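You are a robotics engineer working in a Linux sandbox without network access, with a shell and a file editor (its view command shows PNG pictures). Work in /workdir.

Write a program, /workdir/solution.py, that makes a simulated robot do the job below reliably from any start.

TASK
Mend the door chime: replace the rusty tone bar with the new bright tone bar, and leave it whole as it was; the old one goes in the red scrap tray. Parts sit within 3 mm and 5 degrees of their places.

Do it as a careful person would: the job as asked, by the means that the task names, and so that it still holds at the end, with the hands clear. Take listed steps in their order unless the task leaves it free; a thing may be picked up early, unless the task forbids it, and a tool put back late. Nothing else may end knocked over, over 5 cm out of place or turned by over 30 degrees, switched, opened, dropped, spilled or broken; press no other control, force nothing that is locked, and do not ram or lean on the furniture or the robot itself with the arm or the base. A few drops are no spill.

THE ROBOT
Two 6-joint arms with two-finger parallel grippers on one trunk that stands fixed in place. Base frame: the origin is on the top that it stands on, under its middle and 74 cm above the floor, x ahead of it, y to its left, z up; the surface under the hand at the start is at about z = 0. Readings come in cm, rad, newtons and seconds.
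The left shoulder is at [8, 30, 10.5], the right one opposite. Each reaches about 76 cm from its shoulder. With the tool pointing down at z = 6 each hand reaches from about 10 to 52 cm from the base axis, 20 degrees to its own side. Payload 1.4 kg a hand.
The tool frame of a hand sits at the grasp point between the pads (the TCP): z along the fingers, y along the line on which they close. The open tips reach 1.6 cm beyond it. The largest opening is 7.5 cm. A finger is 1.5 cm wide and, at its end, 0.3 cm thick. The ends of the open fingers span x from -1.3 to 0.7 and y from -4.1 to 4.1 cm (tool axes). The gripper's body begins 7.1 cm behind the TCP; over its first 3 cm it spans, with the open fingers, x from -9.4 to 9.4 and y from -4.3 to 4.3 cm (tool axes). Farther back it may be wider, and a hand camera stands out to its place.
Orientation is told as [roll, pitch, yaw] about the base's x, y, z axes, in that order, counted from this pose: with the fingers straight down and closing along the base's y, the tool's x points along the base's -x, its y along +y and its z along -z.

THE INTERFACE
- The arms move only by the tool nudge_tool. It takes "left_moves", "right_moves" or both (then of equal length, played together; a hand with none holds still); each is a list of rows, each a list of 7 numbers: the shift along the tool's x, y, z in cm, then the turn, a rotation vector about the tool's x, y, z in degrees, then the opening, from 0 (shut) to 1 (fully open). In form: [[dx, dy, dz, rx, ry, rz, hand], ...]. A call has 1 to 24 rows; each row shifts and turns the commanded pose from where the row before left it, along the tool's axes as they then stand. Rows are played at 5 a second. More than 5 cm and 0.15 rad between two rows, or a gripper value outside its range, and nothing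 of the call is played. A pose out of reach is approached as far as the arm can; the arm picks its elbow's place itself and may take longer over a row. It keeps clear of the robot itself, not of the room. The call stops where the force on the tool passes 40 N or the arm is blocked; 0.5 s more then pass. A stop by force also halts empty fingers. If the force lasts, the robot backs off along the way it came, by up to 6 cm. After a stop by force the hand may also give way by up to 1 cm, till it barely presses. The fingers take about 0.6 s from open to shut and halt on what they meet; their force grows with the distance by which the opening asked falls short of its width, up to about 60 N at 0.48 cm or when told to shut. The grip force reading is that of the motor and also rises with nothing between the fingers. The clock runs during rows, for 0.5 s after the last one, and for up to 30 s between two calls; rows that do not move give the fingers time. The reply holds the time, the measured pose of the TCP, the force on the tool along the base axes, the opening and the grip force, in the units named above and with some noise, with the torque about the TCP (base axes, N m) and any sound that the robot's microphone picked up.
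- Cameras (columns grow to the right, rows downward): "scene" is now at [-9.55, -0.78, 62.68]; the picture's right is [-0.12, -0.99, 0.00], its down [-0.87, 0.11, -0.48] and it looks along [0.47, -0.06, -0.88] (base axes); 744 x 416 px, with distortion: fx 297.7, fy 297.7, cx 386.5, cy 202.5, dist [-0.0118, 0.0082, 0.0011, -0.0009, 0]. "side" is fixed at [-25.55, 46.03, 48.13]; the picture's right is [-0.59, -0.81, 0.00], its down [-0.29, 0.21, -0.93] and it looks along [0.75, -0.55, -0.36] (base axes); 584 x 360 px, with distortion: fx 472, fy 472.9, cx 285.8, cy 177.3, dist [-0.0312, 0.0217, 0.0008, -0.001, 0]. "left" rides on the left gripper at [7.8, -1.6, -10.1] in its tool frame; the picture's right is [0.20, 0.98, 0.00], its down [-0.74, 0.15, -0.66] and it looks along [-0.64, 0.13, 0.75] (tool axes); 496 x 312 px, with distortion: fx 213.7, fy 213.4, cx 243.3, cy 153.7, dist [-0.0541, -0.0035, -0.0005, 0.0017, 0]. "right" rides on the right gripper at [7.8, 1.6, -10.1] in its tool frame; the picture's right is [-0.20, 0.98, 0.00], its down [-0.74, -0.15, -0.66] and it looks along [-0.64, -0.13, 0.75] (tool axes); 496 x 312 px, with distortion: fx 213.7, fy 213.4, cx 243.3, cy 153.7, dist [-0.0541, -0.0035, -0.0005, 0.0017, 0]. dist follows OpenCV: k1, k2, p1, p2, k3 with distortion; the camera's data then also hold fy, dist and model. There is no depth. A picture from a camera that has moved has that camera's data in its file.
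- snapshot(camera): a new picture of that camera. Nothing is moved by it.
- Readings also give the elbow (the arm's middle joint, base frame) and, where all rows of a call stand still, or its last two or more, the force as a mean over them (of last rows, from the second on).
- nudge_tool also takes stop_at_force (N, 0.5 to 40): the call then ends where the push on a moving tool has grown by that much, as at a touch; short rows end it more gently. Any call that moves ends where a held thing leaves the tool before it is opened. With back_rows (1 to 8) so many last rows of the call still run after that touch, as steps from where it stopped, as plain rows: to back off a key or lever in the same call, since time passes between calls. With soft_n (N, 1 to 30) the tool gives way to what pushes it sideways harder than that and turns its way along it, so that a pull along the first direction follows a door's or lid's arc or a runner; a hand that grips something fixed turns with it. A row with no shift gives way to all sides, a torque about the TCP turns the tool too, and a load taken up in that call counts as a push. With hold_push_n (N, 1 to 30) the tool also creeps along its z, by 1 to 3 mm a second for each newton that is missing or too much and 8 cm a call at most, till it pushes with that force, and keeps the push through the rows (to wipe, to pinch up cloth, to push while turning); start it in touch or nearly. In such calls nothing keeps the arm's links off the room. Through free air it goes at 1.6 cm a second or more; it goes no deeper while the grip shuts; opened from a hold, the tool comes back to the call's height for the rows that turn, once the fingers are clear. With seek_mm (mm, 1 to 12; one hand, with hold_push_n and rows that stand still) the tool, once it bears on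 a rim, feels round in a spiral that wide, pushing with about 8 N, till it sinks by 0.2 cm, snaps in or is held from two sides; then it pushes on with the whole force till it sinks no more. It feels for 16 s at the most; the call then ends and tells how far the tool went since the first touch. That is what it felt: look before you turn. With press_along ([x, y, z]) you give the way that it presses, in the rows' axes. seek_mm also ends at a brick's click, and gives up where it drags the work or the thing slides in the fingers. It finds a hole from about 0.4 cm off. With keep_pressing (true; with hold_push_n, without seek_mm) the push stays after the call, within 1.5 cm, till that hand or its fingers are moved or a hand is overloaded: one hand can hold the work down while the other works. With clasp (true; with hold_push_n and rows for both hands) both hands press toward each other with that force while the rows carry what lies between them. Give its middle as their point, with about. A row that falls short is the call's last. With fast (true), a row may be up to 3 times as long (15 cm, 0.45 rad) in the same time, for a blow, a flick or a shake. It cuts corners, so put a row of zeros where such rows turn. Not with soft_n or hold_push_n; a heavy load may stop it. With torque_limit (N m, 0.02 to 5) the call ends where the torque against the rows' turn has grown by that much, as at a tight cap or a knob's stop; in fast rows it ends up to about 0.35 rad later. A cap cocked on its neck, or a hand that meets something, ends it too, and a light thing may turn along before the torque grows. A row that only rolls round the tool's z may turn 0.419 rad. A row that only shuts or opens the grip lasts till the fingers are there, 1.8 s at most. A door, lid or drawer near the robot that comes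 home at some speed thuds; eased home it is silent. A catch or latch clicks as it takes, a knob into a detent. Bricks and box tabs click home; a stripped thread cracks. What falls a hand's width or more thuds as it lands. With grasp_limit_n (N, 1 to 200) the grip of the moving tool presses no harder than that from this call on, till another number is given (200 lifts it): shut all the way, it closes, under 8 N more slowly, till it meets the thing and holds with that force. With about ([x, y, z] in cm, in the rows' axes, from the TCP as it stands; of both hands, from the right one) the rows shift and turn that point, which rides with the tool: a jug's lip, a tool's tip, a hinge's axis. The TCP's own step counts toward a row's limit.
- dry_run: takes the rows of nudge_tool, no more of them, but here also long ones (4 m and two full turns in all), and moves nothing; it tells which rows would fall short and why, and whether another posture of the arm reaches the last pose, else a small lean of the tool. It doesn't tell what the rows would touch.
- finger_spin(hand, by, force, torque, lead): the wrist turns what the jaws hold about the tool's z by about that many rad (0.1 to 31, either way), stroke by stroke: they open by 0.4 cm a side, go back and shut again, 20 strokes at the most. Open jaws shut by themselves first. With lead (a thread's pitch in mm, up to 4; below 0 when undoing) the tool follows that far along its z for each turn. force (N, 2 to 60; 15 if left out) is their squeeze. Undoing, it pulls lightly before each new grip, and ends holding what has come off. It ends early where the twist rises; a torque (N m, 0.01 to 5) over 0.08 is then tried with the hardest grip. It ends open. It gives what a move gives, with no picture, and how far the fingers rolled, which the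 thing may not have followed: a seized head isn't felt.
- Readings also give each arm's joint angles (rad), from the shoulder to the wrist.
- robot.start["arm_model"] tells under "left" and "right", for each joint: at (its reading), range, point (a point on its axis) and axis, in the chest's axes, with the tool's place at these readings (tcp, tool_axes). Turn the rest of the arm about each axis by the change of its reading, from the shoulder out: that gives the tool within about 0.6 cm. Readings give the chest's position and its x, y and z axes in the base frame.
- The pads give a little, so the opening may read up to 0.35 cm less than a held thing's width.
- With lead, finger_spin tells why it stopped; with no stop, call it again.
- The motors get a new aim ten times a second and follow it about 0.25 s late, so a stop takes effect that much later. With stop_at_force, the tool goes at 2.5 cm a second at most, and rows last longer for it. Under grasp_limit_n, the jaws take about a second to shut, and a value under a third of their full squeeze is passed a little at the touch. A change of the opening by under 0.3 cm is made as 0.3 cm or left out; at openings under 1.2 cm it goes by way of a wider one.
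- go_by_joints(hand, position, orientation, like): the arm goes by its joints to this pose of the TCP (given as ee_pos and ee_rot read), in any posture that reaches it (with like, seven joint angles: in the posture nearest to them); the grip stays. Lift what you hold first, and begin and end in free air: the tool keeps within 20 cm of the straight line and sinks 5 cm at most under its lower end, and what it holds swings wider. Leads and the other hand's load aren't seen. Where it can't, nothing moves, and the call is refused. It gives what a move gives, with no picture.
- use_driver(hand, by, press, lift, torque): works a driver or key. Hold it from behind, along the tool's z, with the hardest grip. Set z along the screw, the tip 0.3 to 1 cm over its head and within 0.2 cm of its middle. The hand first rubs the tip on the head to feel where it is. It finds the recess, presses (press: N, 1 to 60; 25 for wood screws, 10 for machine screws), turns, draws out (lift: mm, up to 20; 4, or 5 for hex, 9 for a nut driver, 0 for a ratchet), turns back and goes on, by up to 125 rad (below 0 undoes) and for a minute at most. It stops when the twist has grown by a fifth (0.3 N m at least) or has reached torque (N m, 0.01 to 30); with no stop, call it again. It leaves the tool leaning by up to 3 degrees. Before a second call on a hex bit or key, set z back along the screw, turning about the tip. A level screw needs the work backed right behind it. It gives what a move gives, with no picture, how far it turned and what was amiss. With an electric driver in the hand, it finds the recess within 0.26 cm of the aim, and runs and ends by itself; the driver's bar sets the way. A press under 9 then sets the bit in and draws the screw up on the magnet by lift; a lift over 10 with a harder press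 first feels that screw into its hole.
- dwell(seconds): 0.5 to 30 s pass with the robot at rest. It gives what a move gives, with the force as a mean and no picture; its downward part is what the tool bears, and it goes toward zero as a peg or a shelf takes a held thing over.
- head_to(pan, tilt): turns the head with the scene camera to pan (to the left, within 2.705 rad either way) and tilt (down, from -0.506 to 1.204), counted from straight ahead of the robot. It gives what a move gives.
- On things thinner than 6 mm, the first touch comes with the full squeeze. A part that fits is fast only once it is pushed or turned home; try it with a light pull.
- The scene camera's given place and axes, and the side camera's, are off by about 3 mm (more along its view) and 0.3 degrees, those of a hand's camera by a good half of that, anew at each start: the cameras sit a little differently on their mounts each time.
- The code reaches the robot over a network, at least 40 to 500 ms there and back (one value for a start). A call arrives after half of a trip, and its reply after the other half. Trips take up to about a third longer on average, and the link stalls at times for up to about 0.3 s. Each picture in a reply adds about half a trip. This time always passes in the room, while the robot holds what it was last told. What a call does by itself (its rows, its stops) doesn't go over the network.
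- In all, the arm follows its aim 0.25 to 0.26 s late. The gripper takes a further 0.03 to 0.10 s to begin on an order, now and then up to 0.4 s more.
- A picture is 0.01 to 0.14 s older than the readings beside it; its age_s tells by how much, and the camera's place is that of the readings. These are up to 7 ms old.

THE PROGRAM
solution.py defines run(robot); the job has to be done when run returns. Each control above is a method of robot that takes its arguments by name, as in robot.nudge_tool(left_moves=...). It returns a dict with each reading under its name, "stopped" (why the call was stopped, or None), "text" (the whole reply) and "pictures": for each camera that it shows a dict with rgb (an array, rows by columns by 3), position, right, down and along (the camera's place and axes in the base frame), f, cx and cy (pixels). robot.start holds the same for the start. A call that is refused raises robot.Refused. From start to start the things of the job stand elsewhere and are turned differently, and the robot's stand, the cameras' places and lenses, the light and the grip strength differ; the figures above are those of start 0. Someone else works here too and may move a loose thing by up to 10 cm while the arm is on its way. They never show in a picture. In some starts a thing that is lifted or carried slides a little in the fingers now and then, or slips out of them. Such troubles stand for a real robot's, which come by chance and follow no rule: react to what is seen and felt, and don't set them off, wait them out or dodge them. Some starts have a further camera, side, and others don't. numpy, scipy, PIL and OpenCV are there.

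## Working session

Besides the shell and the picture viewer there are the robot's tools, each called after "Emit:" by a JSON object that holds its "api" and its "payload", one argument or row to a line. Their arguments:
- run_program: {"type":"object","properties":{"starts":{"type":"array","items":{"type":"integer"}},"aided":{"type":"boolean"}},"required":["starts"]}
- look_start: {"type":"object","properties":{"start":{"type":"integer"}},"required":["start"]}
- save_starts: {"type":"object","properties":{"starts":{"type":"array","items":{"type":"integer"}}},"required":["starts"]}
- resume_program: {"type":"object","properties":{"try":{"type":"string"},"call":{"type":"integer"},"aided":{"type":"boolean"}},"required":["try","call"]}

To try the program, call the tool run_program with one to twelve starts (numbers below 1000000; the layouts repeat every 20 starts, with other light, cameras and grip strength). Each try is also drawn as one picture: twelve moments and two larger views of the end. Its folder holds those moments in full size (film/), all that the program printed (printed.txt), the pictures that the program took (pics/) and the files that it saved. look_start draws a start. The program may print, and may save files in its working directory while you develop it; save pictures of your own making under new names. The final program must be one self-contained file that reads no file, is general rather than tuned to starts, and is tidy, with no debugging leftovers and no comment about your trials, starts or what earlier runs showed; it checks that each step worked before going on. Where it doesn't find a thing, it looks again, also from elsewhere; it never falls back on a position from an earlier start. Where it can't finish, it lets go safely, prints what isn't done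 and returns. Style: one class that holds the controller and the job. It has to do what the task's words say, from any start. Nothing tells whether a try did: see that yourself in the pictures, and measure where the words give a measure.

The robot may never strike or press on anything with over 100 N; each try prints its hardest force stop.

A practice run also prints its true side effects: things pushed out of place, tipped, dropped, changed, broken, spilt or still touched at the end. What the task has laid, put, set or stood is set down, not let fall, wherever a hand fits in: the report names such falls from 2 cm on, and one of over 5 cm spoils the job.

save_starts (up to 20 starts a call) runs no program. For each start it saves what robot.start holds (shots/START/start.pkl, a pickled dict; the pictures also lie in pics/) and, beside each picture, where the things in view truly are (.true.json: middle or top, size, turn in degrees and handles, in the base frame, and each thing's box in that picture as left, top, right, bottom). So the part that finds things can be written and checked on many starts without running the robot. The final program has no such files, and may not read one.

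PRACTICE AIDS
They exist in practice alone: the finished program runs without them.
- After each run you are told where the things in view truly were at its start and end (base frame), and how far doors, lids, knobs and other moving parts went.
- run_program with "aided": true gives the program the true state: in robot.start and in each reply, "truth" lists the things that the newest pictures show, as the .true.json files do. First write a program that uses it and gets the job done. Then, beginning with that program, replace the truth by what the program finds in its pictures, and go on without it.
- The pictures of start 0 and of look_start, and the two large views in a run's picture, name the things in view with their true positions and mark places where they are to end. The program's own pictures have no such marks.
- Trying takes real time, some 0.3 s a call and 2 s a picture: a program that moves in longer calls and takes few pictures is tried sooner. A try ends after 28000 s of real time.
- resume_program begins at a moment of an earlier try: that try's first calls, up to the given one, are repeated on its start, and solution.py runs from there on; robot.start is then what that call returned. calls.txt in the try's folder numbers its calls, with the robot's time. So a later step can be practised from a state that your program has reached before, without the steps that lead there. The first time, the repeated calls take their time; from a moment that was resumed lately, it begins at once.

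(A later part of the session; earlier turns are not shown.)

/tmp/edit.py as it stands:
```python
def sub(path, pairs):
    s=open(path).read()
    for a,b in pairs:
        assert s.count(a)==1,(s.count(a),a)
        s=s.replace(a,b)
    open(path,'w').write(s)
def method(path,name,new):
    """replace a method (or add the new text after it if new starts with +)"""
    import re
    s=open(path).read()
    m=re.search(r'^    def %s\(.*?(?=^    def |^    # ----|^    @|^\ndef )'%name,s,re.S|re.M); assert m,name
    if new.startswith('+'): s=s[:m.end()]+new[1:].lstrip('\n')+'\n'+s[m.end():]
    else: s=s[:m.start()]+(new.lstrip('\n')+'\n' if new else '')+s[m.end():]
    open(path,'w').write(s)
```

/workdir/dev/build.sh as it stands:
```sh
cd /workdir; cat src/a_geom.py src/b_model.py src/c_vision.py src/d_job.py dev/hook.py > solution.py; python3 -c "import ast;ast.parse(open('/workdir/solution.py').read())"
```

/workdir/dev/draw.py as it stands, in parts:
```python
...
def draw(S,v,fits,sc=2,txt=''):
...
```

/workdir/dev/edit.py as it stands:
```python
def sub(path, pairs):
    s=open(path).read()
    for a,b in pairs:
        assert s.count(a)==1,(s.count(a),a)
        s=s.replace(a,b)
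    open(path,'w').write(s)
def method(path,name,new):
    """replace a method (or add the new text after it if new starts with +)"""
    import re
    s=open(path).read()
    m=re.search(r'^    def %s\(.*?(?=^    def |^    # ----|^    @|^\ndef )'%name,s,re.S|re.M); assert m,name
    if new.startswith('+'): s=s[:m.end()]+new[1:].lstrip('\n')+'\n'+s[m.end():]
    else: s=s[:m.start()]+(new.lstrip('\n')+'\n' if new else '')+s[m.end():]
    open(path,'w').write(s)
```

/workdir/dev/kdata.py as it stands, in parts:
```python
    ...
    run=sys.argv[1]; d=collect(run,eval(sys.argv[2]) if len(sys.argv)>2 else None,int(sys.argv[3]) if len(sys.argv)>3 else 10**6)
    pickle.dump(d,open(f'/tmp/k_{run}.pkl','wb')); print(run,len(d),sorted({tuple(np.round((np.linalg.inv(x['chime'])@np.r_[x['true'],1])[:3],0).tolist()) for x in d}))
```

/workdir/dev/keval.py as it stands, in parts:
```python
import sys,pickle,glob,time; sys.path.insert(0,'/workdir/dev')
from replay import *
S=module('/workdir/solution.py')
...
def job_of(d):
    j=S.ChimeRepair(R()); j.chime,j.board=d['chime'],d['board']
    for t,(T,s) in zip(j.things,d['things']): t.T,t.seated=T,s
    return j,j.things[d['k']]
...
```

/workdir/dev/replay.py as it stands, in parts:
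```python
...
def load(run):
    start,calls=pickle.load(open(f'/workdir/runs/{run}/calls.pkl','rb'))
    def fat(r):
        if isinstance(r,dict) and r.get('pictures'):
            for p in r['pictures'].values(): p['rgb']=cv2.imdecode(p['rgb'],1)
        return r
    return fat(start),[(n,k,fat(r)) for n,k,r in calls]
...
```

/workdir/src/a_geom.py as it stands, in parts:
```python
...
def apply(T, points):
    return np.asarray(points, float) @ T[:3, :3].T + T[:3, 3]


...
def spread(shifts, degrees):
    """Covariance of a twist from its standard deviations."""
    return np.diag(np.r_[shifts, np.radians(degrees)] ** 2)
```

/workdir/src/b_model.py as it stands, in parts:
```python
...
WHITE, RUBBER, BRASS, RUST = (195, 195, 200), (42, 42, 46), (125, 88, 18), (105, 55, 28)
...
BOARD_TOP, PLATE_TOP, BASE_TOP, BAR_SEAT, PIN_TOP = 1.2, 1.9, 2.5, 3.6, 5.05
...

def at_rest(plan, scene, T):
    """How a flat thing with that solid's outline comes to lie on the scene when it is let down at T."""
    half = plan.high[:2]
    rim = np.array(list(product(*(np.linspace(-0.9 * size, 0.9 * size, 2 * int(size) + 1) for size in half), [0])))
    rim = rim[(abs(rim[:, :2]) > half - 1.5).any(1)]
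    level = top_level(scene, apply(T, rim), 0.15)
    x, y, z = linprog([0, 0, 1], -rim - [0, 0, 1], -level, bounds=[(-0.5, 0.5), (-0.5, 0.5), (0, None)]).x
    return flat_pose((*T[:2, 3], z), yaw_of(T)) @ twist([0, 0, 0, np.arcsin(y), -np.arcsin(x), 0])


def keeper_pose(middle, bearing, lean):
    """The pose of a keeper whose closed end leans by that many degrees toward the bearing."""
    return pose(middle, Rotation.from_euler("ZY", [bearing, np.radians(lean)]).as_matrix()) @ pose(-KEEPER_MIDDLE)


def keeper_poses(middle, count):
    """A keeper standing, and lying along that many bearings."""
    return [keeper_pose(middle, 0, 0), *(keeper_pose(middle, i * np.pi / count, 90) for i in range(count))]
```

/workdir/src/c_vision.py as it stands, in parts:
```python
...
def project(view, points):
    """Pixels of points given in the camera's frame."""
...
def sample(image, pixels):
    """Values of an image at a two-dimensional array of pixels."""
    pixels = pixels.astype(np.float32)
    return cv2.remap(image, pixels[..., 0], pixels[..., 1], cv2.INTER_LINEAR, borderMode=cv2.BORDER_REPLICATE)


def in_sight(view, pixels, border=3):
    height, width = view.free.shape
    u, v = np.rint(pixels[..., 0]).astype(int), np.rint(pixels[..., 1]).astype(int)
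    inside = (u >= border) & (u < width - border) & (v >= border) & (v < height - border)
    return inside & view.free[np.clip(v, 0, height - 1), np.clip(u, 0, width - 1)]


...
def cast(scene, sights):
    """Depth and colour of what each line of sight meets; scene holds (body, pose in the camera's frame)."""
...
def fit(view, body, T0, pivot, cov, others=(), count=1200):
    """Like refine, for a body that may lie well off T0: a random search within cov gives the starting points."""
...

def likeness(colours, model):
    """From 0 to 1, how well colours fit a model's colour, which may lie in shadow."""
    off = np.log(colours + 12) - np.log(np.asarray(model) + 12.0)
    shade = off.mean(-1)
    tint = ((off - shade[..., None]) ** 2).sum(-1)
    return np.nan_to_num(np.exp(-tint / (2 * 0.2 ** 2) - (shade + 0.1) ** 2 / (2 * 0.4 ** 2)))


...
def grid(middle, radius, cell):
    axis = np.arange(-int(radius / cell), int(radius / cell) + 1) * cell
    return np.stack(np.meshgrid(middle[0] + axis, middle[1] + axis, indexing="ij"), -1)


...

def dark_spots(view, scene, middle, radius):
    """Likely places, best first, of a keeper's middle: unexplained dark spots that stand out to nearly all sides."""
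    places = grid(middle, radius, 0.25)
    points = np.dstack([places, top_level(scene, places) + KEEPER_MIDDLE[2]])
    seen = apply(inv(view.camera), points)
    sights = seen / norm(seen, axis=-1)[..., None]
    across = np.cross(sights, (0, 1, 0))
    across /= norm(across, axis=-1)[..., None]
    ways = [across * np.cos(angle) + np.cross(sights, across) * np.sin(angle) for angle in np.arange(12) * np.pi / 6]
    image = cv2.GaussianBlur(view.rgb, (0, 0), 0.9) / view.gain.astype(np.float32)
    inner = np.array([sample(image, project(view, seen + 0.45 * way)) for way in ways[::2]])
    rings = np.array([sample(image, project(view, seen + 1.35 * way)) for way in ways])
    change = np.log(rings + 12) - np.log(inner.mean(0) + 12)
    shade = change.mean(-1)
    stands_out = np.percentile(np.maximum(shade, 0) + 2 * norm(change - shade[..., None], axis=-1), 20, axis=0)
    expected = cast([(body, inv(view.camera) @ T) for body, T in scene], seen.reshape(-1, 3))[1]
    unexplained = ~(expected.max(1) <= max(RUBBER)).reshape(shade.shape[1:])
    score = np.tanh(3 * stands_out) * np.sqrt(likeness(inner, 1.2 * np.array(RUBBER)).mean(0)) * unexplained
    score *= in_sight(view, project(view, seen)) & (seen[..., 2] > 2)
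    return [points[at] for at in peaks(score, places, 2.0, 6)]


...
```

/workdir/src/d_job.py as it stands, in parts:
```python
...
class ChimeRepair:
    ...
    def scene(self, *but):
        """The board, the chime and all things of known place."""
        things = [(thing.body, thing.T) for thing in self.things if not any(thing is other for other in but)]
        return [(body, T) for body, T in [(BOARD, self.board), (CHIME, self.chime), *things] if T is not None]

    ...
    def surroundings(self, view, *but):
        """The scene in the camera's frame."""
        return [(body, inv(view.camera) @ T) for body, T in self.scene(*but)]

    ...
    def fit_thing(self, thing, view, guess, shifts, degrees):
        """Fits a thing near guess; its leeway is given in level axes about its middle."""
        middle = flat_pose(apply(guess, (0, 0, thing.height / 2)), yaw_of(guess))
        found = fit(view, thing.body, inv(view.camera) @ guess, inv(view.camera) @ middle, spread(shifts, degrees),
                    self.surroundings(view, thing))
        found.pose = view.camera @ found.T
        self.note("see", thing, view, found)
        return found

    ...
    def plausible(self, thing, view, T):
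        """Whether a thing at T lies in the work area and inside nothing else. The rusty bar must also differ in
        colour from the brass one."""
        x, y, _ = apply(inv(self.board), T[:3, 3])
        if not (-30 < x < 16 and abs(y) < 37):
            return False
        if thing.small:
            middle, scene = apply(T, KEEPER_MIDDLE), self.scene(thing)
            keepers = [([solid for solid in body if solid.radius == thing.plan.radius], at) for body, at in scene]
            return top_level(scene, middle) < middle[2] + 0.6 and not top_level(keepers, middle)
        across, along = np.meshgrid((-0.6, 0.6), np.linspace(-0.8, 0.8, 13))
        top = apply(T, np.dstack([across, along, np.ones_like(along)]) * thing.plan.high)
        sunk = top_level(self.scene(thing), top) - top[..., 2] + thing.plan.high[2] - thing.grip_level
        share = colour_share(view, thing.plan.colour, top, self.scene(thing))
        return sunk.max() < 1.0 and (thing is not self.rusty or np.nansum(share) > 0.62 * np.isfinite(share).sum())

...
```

```bash
cd /workdir && python3 - <<'E'
import sys; sys.path.insert(0,'dev')
from edit import sub
sub('src/c_vision.py',[
("""def dark_spots(view, scene, middle, radius):""",
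'''def for_rubber(view):
    """A copy of a view with its greenish parts brightened: rubber differs from slate in shadow by tint alone."""
    red, green, _ = cv2.split(cv2.GaussianBlur(view.rgb, (0, 0), 0.7) / view.gain.astype(np.float32))
    return Record(**{**vars(view), "rgb": view.rgb * np.clip(0.8 + 8 * (green - red) / (green + 12), 1, 2)[..., None]})


def dark_spots(view, scene, middle, radius):'''),
("""    image = cv2.GaussianBlur(view.rgb, (0, 0), 0.9) / view.gain.astype(np.float32)
    inner =""","""    image = cv2.GaussianBlur(for_rubber(view).rgb, (0, 0), 0.9) / view.gain.astype(np.float32)
    inner ="""),
])
sub('src/d_job.py',[
("""        found = fit(view, thing.body, inv(view.camera) @ guess, inv(view.camera) @ middle, spread(shifts, degrees),
                    self.surroundings(view, thing))
""","""        found = fit(for_rubber(view) if thing.small else view, thing.body, inv(view.camera) @ guess,
                    inv(view.camera) @ middle, spread(shifts, degrees), self.surroundings(view, thing))
""")])
E
sh dev/build.sh; python3 dev/keval.py 027 & python3 dev/keval.py 01; wait
```

```text
019_start26 98(25cm r20):0/6,0/2,0.77 100(15cm r6):0/6,0/1,0.90 102(18cm r3):0/6,0/2,0.90 104(18cm r3):0/5,0/2,0.84
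019_start28 70(20cm r20):0/6,0/1,1.00 72(13cm r6):2/6,0/1,1.00 74(18cm r3):0/6,0/2,1.00 76(18cm r3):0/6,0/2,1.00
n, among spots, first spot, first fit [8 8 7 8]
027_start34 104(17cm r6):2/6,-/0,0.64 106(24cm r8):-/6,-/0,0.00 108(16cm r8):2/6,0/2,0.74 110(24cm r20):0/6,0/2,0.88 112(16cm r6):1/6,-/0,0.60 114(16cm r8):0/6,-/2,0.57 116(75cm r40):-/6,-/1,0.00 118(18cm r20):0/6,0/2,0.75 120(16cm r6):0/6,0/1,0.66 122(27cm r20):0/6,0/2,0.88 124(16cm r6):0/6,-/0,0.51 126(24cm r8):0/6,0/2,0.88 128(21cm r8):0/6,0/1,0.88 130(32cm r8):0/6,0/2,1.00 144(26cm r20):0/6,0/2,0.82 146(16cm r6):0/6,-/0,0.63 148(16cm r8):0/6,0/1,0.70 156(26cm r8):1/6,0/2,0.87 174(16cm r8):0/6,0/1,0.82 178(75cm r40):4/6,0/2,0.87 184(26cm r8):1/6,0/2,0.87 194(26cm r8):1/6,0/2,0.87 200(75cm r40):5/6,1/2,0.75
n, among spots, first spot, first fit [23 21 13 15]
```

```bash
cd /workdir && cat > dev/k2.py <<'E'
import sys; sys.path.insert(0,'/workdir/dev')
from keval import *
want=list(map(int,sys.argv[2:])); ims=[]; seen=set()
for d in pickle.load(open(f'/tmp/k_{sys.argv[1]}.pkl','rb')):
    if d['n'] in want and d['n'] not in seen:
        seen.add(d['n']); v=d['view']; j,k=job_of(d)
        f=max((j.fit_thing(k,v,T,(0.3,0.3,0.05),(0.3,0.3,15)) for T in S.keeper_poses(d['true'],4)),key=lambda f:f.score)
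        p=S.apply(S.inv(v.camera),d['true']); uv=S.project(v,p); r=2.2*v.focal[0]/p[2]; sc=6
        for vv,ff in ((v,[]),(S.for_rubber(v),[f])):
            vv=S.Record(**{**vars(vv),'rgb':vv.rgb*1.8})
            im=cv2.getRectSubPix(draw(S,vv,ff,sc),(int(2*r*sc),)*2,tuple((uv+.5)*sc)); im=cv2.resize(im,(210,210)); cv2.putText(im,'%d %.2f'%(d['n'],f.score),(2,12),0,.45,(0,255,255)); ims.append(im)
grid(ims,6)
E
python3 dev/k2.py 027_start34 104 106 108 112 114 120 124 146 148
```

```text
(no output)
```

View /tmp/a.png

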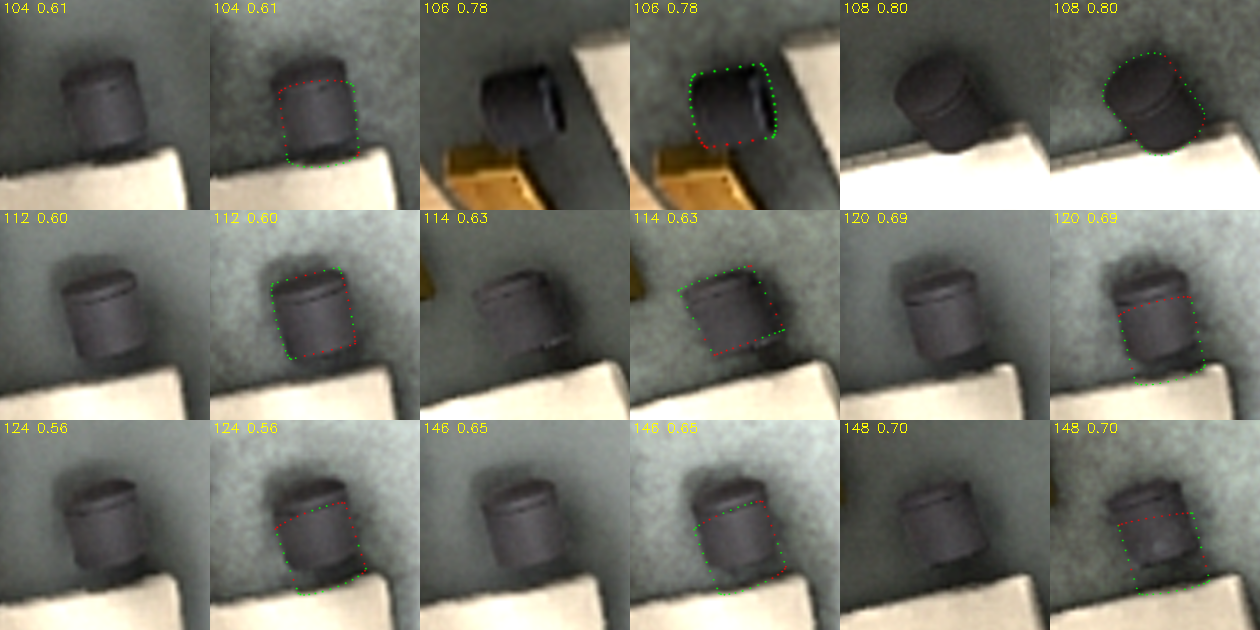

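```bash
cd /workdir && grep -l -r "rubber keeper" runs/*/pics/*.json 2>/dev/null | head -3; f=$(grep -l -r "rubber keeper" runs/*/pics/*.json 2>/dev/null | head -1); [ -n "$f" ] && python3 -c "
import json;d=json.load(open('$f'));d=d if isinstance(d,list) else d.get('things',d)
for t in d:
    if 'keeper' in str(t): print(t)
"; ls runs/001* runs/002* | head -30; grep -rh "rubber keeper" runs/00[1-8]*/printed.txt | head -3 | cut -c1-600
```

```text
runs/002_start0:
calls.txt
film
film.png
log.pkl
pics
printed.txt
solution.py
[{"name": "brass tone bar", "centre": [43.4, -13.0, 3.8], "size": [16.0, 2.2, 0.3], "yaw": -90.0, "tilt": 0, "foot_top_z": [3.6, 3.9]}, {"name": "bright tone bar", "centre": [36.9, -38.5, 2.2], "size": [13.5, 2.2, 0.3], "yaw": -90.0, "tilt": 0, "foot_top_z": [2.0, 2.3]}, {"name": "rubber keeper", "centre": [35.4, -9.0, 4.7], "size": [1.6, 1.6, 1.5], "yaw": -90.0, "tilt": 0, "foot_top_z": [3.9, 5.4]}, {"name": "rubber keeper", "centre": [35.4, -17.0, 4.7], "size": [1.6, 1.6, 1.5], "yaw": -90.0, "tilt": 0, "foot_top_z": [3.9, 5.4]}, {"name": "chime cover", "centre": [19.1, -13.0, 10.4], "size": 
[{"name": "brass tone bar", "centre": [43.4, -13.0, 3.8], "size": [16.0, 2.2, 0.3], "yaw": -90.0, "tilt": 0, "foot_top_z": [3.6, 3.9]}, {"name": "bright tone bar", "centre": [36.9, -38.5, 2.2], "size": [13.5, 2.2, 0.3], "yaw": -90.0, "tilt": 0, "foot_top_z": [2.0, 2.3]}, {"name": "rubber keeper", "centre": [43.4, -9.0, 4.7], "size": [1.6, 1.6, 1.5], "yaw": -90.0, "tilt": 0, "foot_top_z": [3.9, 5.4]}, {"name": "rubber keeper", "centre": [43.4, -17.0, 4.7], "size": [1.6, 1.6, 1.5], "yaw": -90.0, "tilt": 0, "foot_top_z": [3.9, 5.4]}, {"name": "rubber keeper", "centre": [35.4, -9.0, 4.7], "size": ls: cannot access 'runs/001*': No such file or directory
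```

```bash
cd /workdir && cat > dev/k3.py <<'E'
import sys; sys.path.insert(0,'/workdir/dev')
from keval import *
ims=[]
for run,want in (('020_start26',[88,90,92,123,125,127,154,156,158]),('020_start28',[74,76,78,146,148,150]),('019_start28',[72,74,76])):
  for d in pickle.load(open(f'/tmp/k_{run}.pkl','rb')):
    if d['n'] in want:
        want.remove(d['n']); v=d['view']; j,k=job_of(d)
        f=max((j.fit_thing(k,v,T,(0.3,0.3,0.05),(0.3,0.3,15)) for T in S.keeper_poses(d['true'],4)),key=lambda f:f.score)
        p=S.apply(S.inv(v.camera),d['true']); uv=S.project(v,p); r=1.7*v.focal[0]/p[2]; sc=6
        vv=S.Record(**{**vars(v),'rgb':255*(v.rgb/255)**0.6})
        im=cv2.getRectSubPix(draw(S,vv,[f],sc),(int(2*r*sc),)*2,tuple((uv+.5)*sc)); im=cv2.resize(im,(210,210)); cv2.putText(im,'%d %.2f'%(d['n'],f.score),(2,12),0,.45,(0,255,255)); ims.append(im)
grid(ims,6)
E
python3 dev/k3.py
```

```text
(no output)
```

View /tmp/a.png

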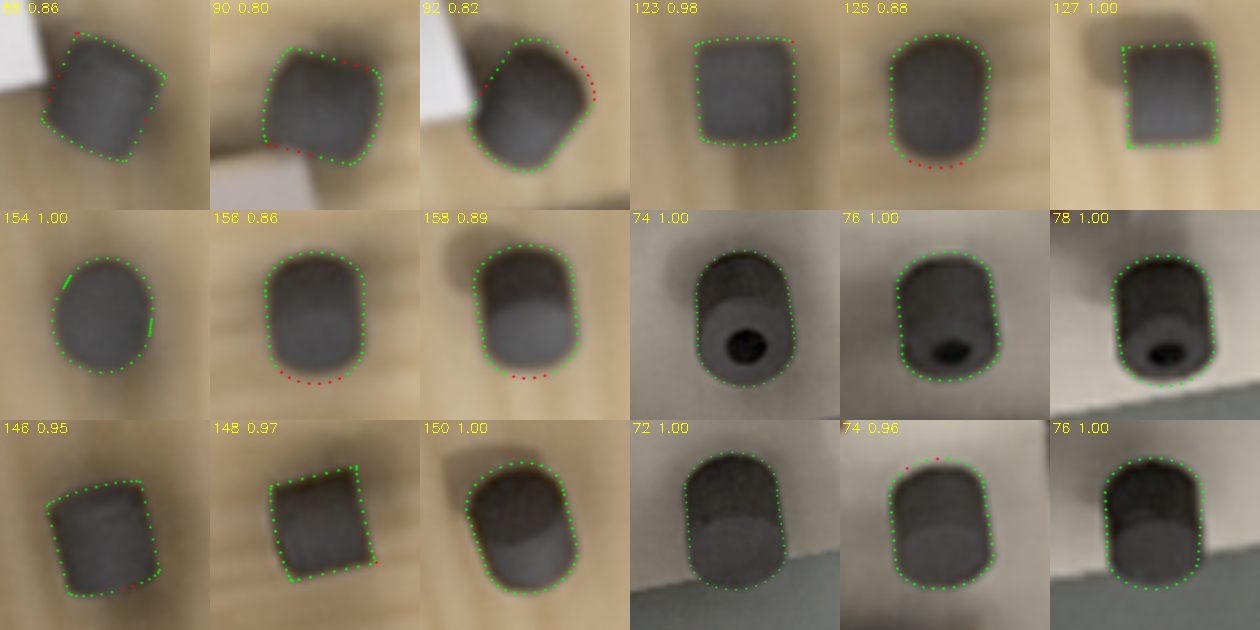

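```bash
cd /workdir && cat > dev/k4.py <<'E'
import sys; sys.path.insert(0,'/workdir/dev')
from keval import *
for run,want in (('027_start34',[106,110,118,122,126,128,130,144,156,174,184]),('020_start26',[86,88,90,92]),('020_start26',[121,123,125,127]),('020_start28',[144,146,148,150])):
  ds={d['n']:d for d in pickle.load(open(f'/tmp/k_{run}.pkl','rb')) if d['n'] in want}
  d0=ds[want[0]]; j,k=job_of(d0)
  vs=[d['view'] for d in ds.values()]
  T=max(S.keeper_poses(d0['true'],8)[1:],key=lambda T:sum(j.fit_thing(k,v,T,(0.2,0.2,0.05),(0.3,0.3,8)).score for v in vs[:4]))
  b=np.arctan2(T[1,2],T[0,2]); out=[]
  for lean in (70,78,84,90,96,102,110):
      fs=[j.fit_thing(k,v,S.keeper_pose(d0['true'],b,lean),(0.2,0.2,0.1),(0.3,0.3,8)) for v in vs]
      out.append('%d:%.2f'%(lean,np.mean([f.score for f in fs])))
  print(run,np.degrees(b),out)
E
python3 dev/k4.py
```

```text
027_start34 89.99999999999999 ['70:0.72', '78:0.79', '84:0.84', '90:0.86', '96:0.86', '102:0.85', '110:0.80']
020_start26 45.0 ['70:0.73', '78:0.78', '84:0.82', '90:0.84', '96:0.79', '102:0.67', '110:0.71']
020_start26 157.5 ['70:0.77', '78:0.88', '84:0.97', '90:0.99', '96:0.90', '102:0.91', '110:0.79']
020_start28 67.49999999999999 ['70:0.66', '78:0.75', '84:0.86', '90:0.99', '96:0.91', '102:0.81', '110:0.81']
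```

```bash
cd /workdir && cat > dev/k5.py <<'E'
import sys; sys.path.insert(0,'/workdir/dev')
from keval import *
def make(blur,lo,hi,add,off=12):
    def f(view):
        red,green,_=cv2.split(cv2.GaussianBlur(view.rgb,(0,0),blur)/view.gain.astype(np.float32))
        return S.Record(**{**vars(view),'rgb':view.rgb+add*np.clip(((green-red)/(green+off)-lo)/(hi-lo),0,1)[...,None].astype(np.float32)})
    return f
ds={d['n']:d for d in pickle.load(open(f'/tmp/k_027_start34.pkl','rb'))}
want=[104,106,108,112,114,120,124,146,148,174,110,122]
d=ds[104]; v=d['view']; p=S.project(v,S.apply(S.inv(v.camera),d['true'])).round().astype(int)
r,g,_=cv2.split(cv2.GaussianBlur(v.rgb,(0,0),0.8)/v.gain.astype(np.float32)); print(np.round(((g-r)/(g+12))[p[1],p[0]-18:p[0]+19:2]*100).astype(int),np.round(((g-r)/(g+12))[p[1]-18:p[1]+19:2,p[0]]*100).astype(int))
for par in eval(sys.argv[1]):
    S.for_rubber=make(*par); out=[]
    for n in want:
        d=ds[n]; v=d['view']; j,k=job_of(d)
        f=max((j.fit_thing(k,v,T,(0.4,0.4,0.05),(0.3,0.3,15)) for T in S.keeper_poses(d['true'],4)),key=lambda f:f.score)
        out.append((f.score,np.linalg.norm((S.apply(f.pose,S.KEEPER_MIDDLE)-d['true'])[:2])))
    out=np.array(out); print(par,out[:,0].round(2),out[:,1].round(1),out.mean(0).round(2))
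E
python3 dev/k5.py "[(0.8,0.03,0.11,0),(0.8,0.03,0.11,60),(0.8,0.03,0.11,130),(1.2,0.03,0.11,130)]" & python3 dev/k5.py "[(0.8,0.0,0.12,130),(1.2,0.0,0.12,130),(1.2,0.02,0.08,130),(1.6,0.0,0.1,130)]"; wait
```

```text
[ 4  5  5  5  1  0 -2  0  0  0  0  0  1  1  2  5  5  5  4] [ 5  6  4  1 -1 -1 -1  1  0  0  0  0  0  1  0  1 -2 -4 -4]
(0.8, 0.03, 0.11, 0) [0.58 0.75 0.63 0.67 0.59 0.6  0.55 0.58 0.49 0.68 0.85 0.91] [0.5 0.1 0.1 0.  0.8 0.  0.  0.1 0.8 0.1 0.1 0.1] [0.66 0.21]
(0.8, 0.03, 0.11, 60) [0.61 0.72 0.8  0.53 0.67 0.6  0.63 0.57 0.69 0.77 0.88 0.88] [0.5 0.  0.1 0.1 0.1 0.2 0.6 0.  0.7 0.1 0.  0.1] [0.7  0.19]
(0.8, 0.03, 0.11, 130) [0.61 0.64 0.74 0.51 0.66 0.59 0.55 0.64 0.7  0.82 0.88 0.88] [0.5 0.1 0.1 0.1 0.1 0.1 0.1 0.1 0.1 0.  0.  0.1] [0.69 0.12]
(1.2, 0.03, 0.11, 130) [0.58 0.61 0.69 0.52 0.65 0.57 0.57 0.66 0.67 0.75 0.88 0.88] [0.5 0.2 0.1 0.2 0.2 0.6 0.6 0.1 0.  0.1 0.  0.2] [0.67 0.22]
[ 4  5  5  5  1  0 -2  0  0  0  0  0  1  1  2  5  5  5  4] [ 5  6  4  1 -1 -1 -1  1  0  0  0  0  0  1  0  1 -2 -4 -4]
(0.8, 0.0, 0.12, 130) [0.73 0.73 0.92 0.76 0.69 0.8  0.84 0.88 0.67 0.8  0.91 0.97] [0.1 0.8 0.1 0.  0.3 0.1 0.  0.  0.2 0.1 0.1 0.1] [0.81 0.15]
(1.2, 0.0, 0.12, 130) [0.73 0.62 0.85 0.81 0.75 0.82 0.88 0.9  0.68 0.78 0.91 0.97] [0.1 0.2 0.1 0.  0.  0.  0.  0.1 0.  0.1 0.1 0.1] [0.81 0.07]
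(1.2, 0.02, 0.08, 130) [0.62 0.65 0.8  0.7  0.65 0.66 0.61 0.78 0.73 0.77 0.91 0.88] [0.1 0.2 0.  0.1 0.2 0.1 0.1 0.1 0.1 0.1 0.1 0.1] [0.73 0.11]
(1.6, 0.0, 0.1, 130) [0.73 0.64 0.78 0.79 0.79 0.82 0.88 0.87 0.71 0.79 0.88 0.97] [0.1 0.3 0.1 0.  0.  0.  0.1 0.1 0.1 0.1 0.1 0.1] [0.81 0.09]
```

```bash
cd /workdir && python3 - <<'E'
import sys; sys.path.insert(0,'dev')
from edit import sub
sub('src/c_vision.py',[
('''def for_rubber(view):
    """A copy of a view with its greenish parts brightened: rubber differs from slate in shadow by tint alone."""
    red, green, _ = cv2.split(cv2.GaussianBlur(view.rgb, (0, 0), 0.7) / view.gain.astype(np.float32))
    return Record(**{**vars(view), "rgb": view.rgb * np.clip(0.8 + 8 * (green - red) / (green + 12), 1, 2)[..., None]})
''','''def slate_lit(view):
    """A copy of a view with its greenish parts brightened: in shadow, rubber differs from slate by tint alone."""
    red, green, _ = cv2.split(cv2.GaussianBlur(view.rgb, (0, 0), 1.2) / view.gain.astype(np.float32))
    return Record(**{**vars(view), "rgb": view.rgb + np.clip(1100 * (green - red) / (green + 12), 0, 130)[..., None]})
'''),
("""    image = cv2.GaussianBlur(for_rubber(view).rgb, (0, 0), 0.9) / view.gain.astype(np.float32)
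    inner = np.array([sample(image, project(view, seen + 0.45 * way)) for way in ways[::2]])
    rings = np.array([sample(image, project(view, seen + 1.35 * way)) for way in ways])
    change = np.log(rings + 12) - np.log(inner.mean(0) + 12)
""","""
    def ring(picture, size):
        image = cv2.GaussianBlur(picture.rgb, (0, 0), 0.9) / view.gain.astype(np.float32)
        return np.array([sample(image, project(view, seen + size * way)) for way in ways])

    change = np.log(ring(slate_lit(view), 1.35) + 12) - np.log(ring(slate_lit(view), 0.45).mean(0) + 12)
"""),
("""    score = np.tanh(3 * stands_out) * np.sqrt(likeness(inner, 1.2 * np.array(RUBBER)).mean(0)) * unexplained
""","""    score = np.tanh(3 * stands_out) * np.sqrt(likeness(ring(view, 0.45), RUBBER, 0.1).mean(0)) * unexplained
"""),
("def likeness(colours, model):","def likeness(colours, model, tint_spread=0.2):"),
("(2 * 0.2 ** 2)","(2 * tint_spread ** 2)"),
])
sub('src/d_job.py',[
("""        found = fit(for_rubber(view) if thing.small else view, thing.body, inv(view.camera) @ guess,
""","""        on_slate = thing.small and abs(middle[2, 3] - thing.height / 2 - PLATE_TOP) < 0.3
        found = fit(slate_lit(view) if on_slate else view, thing.body, inv(view.camera) @ guess,
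""")])
E
sh dev/build.sh; python3 dev/keval.py 027 & python3 dev/keval.py 0 x; wait
```

```text
019_start26 98(25cm r20):0/6,-/0,0.00 100(15cm r6):0/6,-/0,0.00 102(18cm r3):0/6,-/0,0.00 104(18cm r3):0/3,-/0,0.00
019_start28 70(20cm r20):0/6,-/0,0.00 72(13cm r6):0/6,-/0,0.00 74(18cm r3):0/5,-/0,0.00 76(18cm r3):0/3,-/0,0.00
020_start26 86(21cm r20):0/6,-/0,0.00 88(17cm r6):0/6,-/0,0.00 90(19cm r3):0/1,-/0,0.00 92(19cm r3):0/4,-/0,0.00 121(25cm r20):2/6,-/0,0.00 123(17cm r6):0/2,-/0,0.00 125(19cm r3):0/1,-/0,0.00 127(19cm r3):0/1,-/0,0.00 152(26cm r20):0/6,-/0,0.00 154(17cm r6):0/1,-/0,0.00 156(19cm r3):0/1,-/0,0.00 158(19cm r3):0/1,-/0,0.00 176(26cm r20):0/6,-/0,0.00 178(17cm r6):0/6,-/0,0.00 180(19cm r3):0/4,-/0,0.00 182(19cm r3):0/5,-/0,0.00 207(25cm r20):1/6,-/0,0.00 209(17cm r6):0/2,-/0,0.00 211(19cm r3):0/1,-/0,0.00 213(19cm r3):0/1,-/0,0.00
020_start28 72(18cm r20):0/6,-/0,0.00 74(13cm r6):0/6,-/0,0.00 76(19cm r3):0/6,-/0,0.00 78(18cm r3):0/1,-/0,0.00 112(81cm r40):-/6,-/0,0.00 119(41cm r8):0/1,-/0,0.00 130(29cm r8):0/5,-/0,0.00 135(58cm r8):-/0,-/0,0.00 140(36cm r8):0/6,-/0,0.00 144(21cm r20):0/6,-/0,0.00 146(17cm r6):0/1,-/0,0.00 148(19cm r3):0/1,-/0,0.00 150(19cm r3):0/1,-/0,0.00 173(81cm r40):-/6,-/0,0.00 180(42cm r8):0/3,-/0,0.00 196(59cm r8):-/0,-/0,0.00 201(36cm r8):1/6,-/0,0.00 205(21cm r20):0/6,-/0,0.00 207(17cm r6):0/1,-/0,0.00 209(19cm r3):0/1,-/0,0.00 211(19cm r3):0/1,-/0,0.00
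027_start34 104(17cm r6):0/6,-/0,0.00 106(24cm r8):0/6,-/0,0.00 108(16cm r8):0/6,-/0,0.00 110(24cm r20):0/6,-/0,0.00 112(16cm r6):0/6,-/0,0.00 114(16cm r8):0/6,-/0,0.00 116(75cm r40):1/6,-/0,0.00 118(18cm r20):0/6,-/0,0.00 120(16cm r6):0/6,-/0,0.00 122(27cm r20):0/6,-/0,0.00 124(16cm r6):0/6,-/0,0.00 126(24cm r8):0/6,-/0,0.00 128(21cm r8):0/6,-/0,0.00 130(32cm r8):0/6,-/0,0.00 144(26cm r20):0/6,-/0,0.00 146(16cm r6):0/6,-/0,0.00 148(16cm r8):0/6,-/0,0.00 156(26cm r8):0/6,-/0,0.00 174(16cm r8):0/6,-/0,0.00 178(75cm r40):0/6,-/0,0.00 184(26cm r8):0/6,-/0,0.00 194(26cm r8):0/6,-/0,0.00 200(75cm r40):0/6,-/0,0.00
n, among spots, first spot, first fit [72 68 64  0]
027_start34 104(17cm r6):0/6,1/2,0.76 106(24cm r8):0/6,0/2,0.70 108(16cm r8):0/6,0/1,0.84 110(24cm r20):0/6,0/2,0.91 112(16cm r6):0/6,0/2,0.78 114(16cm r8):0/6,0/1,0.75 116(75cm r40):1/6,1/2,0.76 118(18cm r20):0/6,0/2,0.75 120(16cm r6):0/6,0/2,0.82 122(27cm r20):0/6,0/2,0.94 124(16cm r6):0/6,0/2,0.88 126(24cm r8):0/6,0/2,0.94 128(21cm r8):0/6,0/2,0.82 130(32cm r8):0/6,0/2,1.00 144(26cm r20):0/6,0/2,0.91 146(16cm r6):0/6,0/2,0.88 148(16cm r8):0/6,0/1,0.67 156(26cm r8):0/6,0/2,0.87 174(16cm r8):0/6,0/1,0.80 178(75cm r40):0/6,1/2,0.68 184(26cm r8):0/6,0/2,0.84 194(26cm r8):0/6,0/2,0.87 200(75cm r40):0/6,0/1,0.74
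n, among spots, first spot, first fit [23 23 22 20]
```

```bash
cd /workdir && python3 - <<'E'
import sys; sys.path.insert(0,'dev')
from edit import sub
sub('src/c_vision.py',[
("""    score = np.tanh(3 * stands_out) * np.sqrt(likeness(ring(view, 0.45), RUBBER, 0.1).mean(0)) * unexplained
""","""    alike = likeness(ring(view, 0.45), RUBBER, 0.05 + 0.003 * norm(seen, axis=-1))
    score = np.tanh(3 * stands_out) * np.sqrt(alike.mean(0)) * unexplained
""")])
E
sh dev/build.sh; cat > dev/k6.py <<'E'
import sys; sys.path.insert(0,'/workdir/dev')
from keval import *
peaks=S.peaks; last=[]
def spy(score,places,apart,count=4):
    r=peaks(score,places,apart,count); last[:]=[score[a] for a in r]; return r
S.peaks=spy; T=[];F=[]
for f in sorted(glob.glob('/tmp/k_*.pkl')):
    for d in pickle.load(open(f,'rb')):
        v=d['view']; j,k=job_of(d); p=S.apply(S.inv(v.camera),d['true'])
        def off(x): a=S.apply(S.inv(v.camera),x); return np.linalg.norm(a/np.linalg.norm(a)*np.linalg.norm(p)-p)
        spots=S.dark_spots(v,j.scene(k),d['middle'],d['radius'])
        for x,s in zip(spots,last):
            if off(x)<0.9: T.append((round(s,2),d['n'],round(p[2])))
            elif off(x)>1.6: F.append((round(s,2),f[7:-4],d['n'],S.apply(S.inv(j.chime),x).round(1).tolist()))
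print(sorted((float(a),b,c) for a,b,c in T)[:25]); print(len(T),len(F),np.histogram([f[0] for f in F],np.arange(0.1,1.01,0.1))[0],np.histogram([f[0] for f in T],np.arange(0.1,1.01,0.1))[0])
for f in sorted(F)[::-1][:25]: print(float(f[0]),*f[1:])
E
python3 dev/k6.py
```

```text
[(0.16, 78, 18), (0.39, 76, 19), (0.53, 148, 19), (0.56, 72, 13), (0.57, 127, 19), (0.57, 150, 19), (0.57, 209, 19), (0.6, 125, 19), (0.61, 78, 18), (0.61, 158, 19), (0.61, 211, 19), (0.63, 76, 18), (0.63, 92, 19), (0.63, 182, 19), (0.64, 176, 26), (0.65, 213, 19), (0.66, 74, 13), (0.66, 121, 25), (0.66, 211, 19), (0.68, 154, 17), (0.68, 156, 19), (0.7, 76, 19), (0.7, 90, 19), (0.7, 178, 17), (0.7, 207, 17)]
56 473 [ 19  39  72 129 121  45  14  31   3] [ 1  0  1  0  5 18 18 12  1]
0.9 027_start34 200 [5.8, -38.2, 0.8]
0.9 027_start34 178 [5.8, -38.2, 0.8]
0.9 027_start34 116 [5.8, -38.2, 0.8]
0.89 027_start34 200 [14.8, -37.7, 0.8]
0.88 027_start34 200 [3.1, -38.0, 0.8]
0.88 027_start34 178 [14.8, -37.7, 0.8]
0.88 027_start34 116 [14.8, -37.7, 0.8]
0.88 027_start34 116 [3.3, -38.0, 0.8]
0.88 020_start28 173 [14.8, -37.7, 0.8]
0.87 027_start34 178 [3.3, -38.0, 0.8]
0.87 020_start28 173 [38.7, 15.8, 0.8]
0.87 020_start28 112 [38.7, 15.8, 0.8]
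0.87 020_start28 112 [14.8, -37.7, 0.8]
0.86 027_start34 178 [39.2, 36.8, 0.8]
0.86 027_start34 116 [39.2, 36.8, 0.8]
0.86 020_start28 135 [-10.5, 6.0, 0.8]
0.85 027_start34 200 [39.2, 36.8, 0.8]
0.85 027_start34 178 [38.7, 12.3, 0.8]
0.85 027_start34 139 [-10.5, 3.0, 0.8]
0.85 027_start34 116 [38.7, 12.3, 0.8]
0.85 020_start28 180 [-5.5, -7.5, 3.2]
0.85 020_start28 173 [39.4, 28.1, 0.8]
0.85 020_start28 112 [39.4, 28.1, 0.8]
0.84 027_start34 200 [38.7, 12.3, 0.8]
0.84 020_start28 196 [-10.5, 6.0, 0.8]
```

```bash
cd /workdir && python3 - <<'E'
import sys; sys.path.insert(0,'dev')
from edit import sub
sub('src/b_model.py',[
("""def at_rest(plan, scene, T):""",'''def in_work_area(board, points):
    x, y, _ = np.moveaxis(apply(inv(board), points), -1, 0)
    return (-30 < x) & (x < 16) & (abs(y) < 37)


def at_rest(plan, scene, T):''')])
sub('src/c_vision.py',[
("""def dark_spots(view, scene, middle, radius):""","""def dark_spots(view, board, scene, middle, radius):"""),
("""    expected = cast([(body, inv(view.camera) @ T) for body, T in scene], seen.reshape(-1, 3))[1]
    unexplained = ~(expected.max(1) <= max(RUBBER)).reshape(shade.shape[1:])
""","""    depth, expected = cast([(body, inv(view.camera) @ T) for body, T in scene], seen.reshape(-1, 3))
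    unexplained = ((depth > 1) & ~(expected.max(1) <= max(RUBBER))).reshape(shade.shape[1:])
"""),
("""    score *= in_sight(view, project(view, seen)) & (seen[..., 2] > 2)
""","""    score *= in_sight(view, project(view, seen)) & (seen[..., 2] > 2) & in_work_area(board, points)
"""),
])
sub('src/d_job.py',[
("""        x, y, _ = apply(inv(self.board), T[:3, 3])
        if not (-30 < x < 16 and abs(y) < 37):
""","""        if not in_work_area(self.board, T[:3, 3]):
"""),
("dark_spots(view, scene, middle, radius)","dark_spots(view, self.board, scene, middle, radius)"),
])
E
sed -i 's/S.dark_spots(v,j.scene/S.dark_spots(v,j.board,j.scene/' dev/k6.py dev/keval.py; sh dev/build.sh; python3 dev/k6.py & python3 dev/keval.py 027 ; python3 dev/keval.py 020_start28; wait
```

```text
[(0.16, 78, 18), (0.39, 76, 19), (0.53, 148, 19), (0.56, 72, 13), (0.57, 127, 19), (0.57, 150, 19), (0.57, 209, 19), (0.6, 125, 19), (0.61, 78, 18), (0.61, 158, 19), (0.61, 211, 19), (0.63, 76, 18), (0.63, 92, 19), (0.63, 182, 19), (0.64, 176, 26), (0.65, 213, 19), (0.66, 74, 13), (0.66, 121, 25), (0.66, 211, 19), (0.68, 154, 17), (0.68, 156, 19), (0.7, 76, 19), (0.7, 90, 19), (0.7, 178, 17), (0.7, 207, 17)]
58 466 [ 19  41  83 134 108  48  24   9   0] [ 1  0  1  0  5 18 19 13  1]
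0.86 020_start28 135 [-10.5, 6.0, 0.8]
0.85 027_start34 139 [-10.5, 3.0, 0.8]
0.85 020_start28 180 [-5.5, -7.5, 3.2]
0.84 020_start28 196 [-10.5, 6.0, 0.8]
0.83 020_start28 173 [-9.8, 32.5, 0.8]
0.82 020_start28 130 [-0.5, -4.9, 3.2]
0.82 020_start28 112 [-9.8, 32.0, 0.8]
0.81 020_start28 205 [-6.5, -4.8, 2.6]
0.8 027_start34 116 [-24.4, -26.8, 0.8]
0.79 027_start34 200 [-24.4, -26.8, 0.8]
0.79 020_start28 173 [-9.8, 30.2, 0.8]
0.79 020_start28 173 [-24.7, -31.8, 0.8]
0.78 020_start28 180 [-3.7, -3.8, 6.0]
0.78 020_start28 173 [-6.3, 35.7, 0.8]
0.78 020_start28 173 [-7.0, -5.5, 2.6]
0.78 020_start28 130 [-4.5, -4.4, 6.0]
0.78 020_start28 112 [-9.8, 29.7, 0.8]
0.77 027_start34 178 [-24.4, -26.8, 0.8]
0.77 020_start28 112 [-7.0, -5.5, 2.6]
0.77 020_start28 112 [-24.4, -31.8, 0.8]
0.76 020_start28 119 [-4.7, -5.8, 4.6]
0.75 027_start34 139 [-10.2, 10.2, 0.8]
0.75 020_start28 112 [-1.6, 36.7, 0.8]
0.74 020_start28 205 [-11.0, -2.0, 0.8]
0.74 020_start28 144 [-6.5, -4.8, 2.6]
027_start34 104(17cm r6):0/6,0/2,0.76 106(24cm r8):0/6,0/2,0.70 108(16cm r8):0/6,0/1,0.84 110(24cm r20):0/6,0/2,0.91 112(16cm r6):0/6,0/2,0.78 114(16cm r8):0/6,0/1,0.75 116(75cm r40):0/6,-/2,0.76 118(18cm r20):0/6,0/2,0.75 120(16cm r6):0/6,0/2,0.82 122(27cm r20):0/6,0/2,0.94 124(16cm r6):0/6,0/2,0.88 126(24cm r8):0/6,0/2,0.94 128(21cm r8):0/6,0/2,0.82 130(32cm r8):0/6,0/2,1.00 144(26cm r20):0/6,0/2,0.91 146(16cm r6):0/6,0/2,0.88 148(16cm r8):0/6,0/1,0.67 156(26cm r8):0/6,0/2,0.87 174(16cm r8):0/6,0/1,0.80 178(75cm r40):0/6,1/2,0.68 184(26cm r8):0/6,0/2,0.84 194(26cm r8):0/6,0/2,0.87 200(75cm r40):0/6,0/2,0.74
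n, among spots, first spot, first fit [23 23 23 21]
020_start28 72(18cm r20):0/6,0/2,1.00 74(13cm r6):0/6,0/1,1.00 76(19cm r3):0/6,0/2,1.00 78(18cm r3):0/2,0/2,1.00 112(81cm r40):1/6,0/2,1.00 119(41cm r8):0/2,0/2,1.00 130(29cm r8):0/6,0/2,1.00 135(58cm r8):0/1,0/1,0.94 140(36cm r8):0/6,0/2,1.00 144(21cm r20):0/6,0/2,1.00 146(17cm r6):0/1,0/1,0.97 148(19cm r3):0/1,0/1,0.97 150(19cm r3):0/1,0/1,1.00 173(81cm r40):1/6,0/2,1.00 180(42cm r8):0/6,0/1,1.00 196(59cm r8):0/4,0/1,1.00 201(36cm r8):0/6,0/2,1.00 205(21cm r20):0/6,0/2,1.00 207(17cm r6):0/2,0/1,1.00 209(19cm r3):0/1,0/1,0.90 211(19cm r3):0/1,0/1,0.94
n, among spots, first spot, first fit [21 21 19 21]
```

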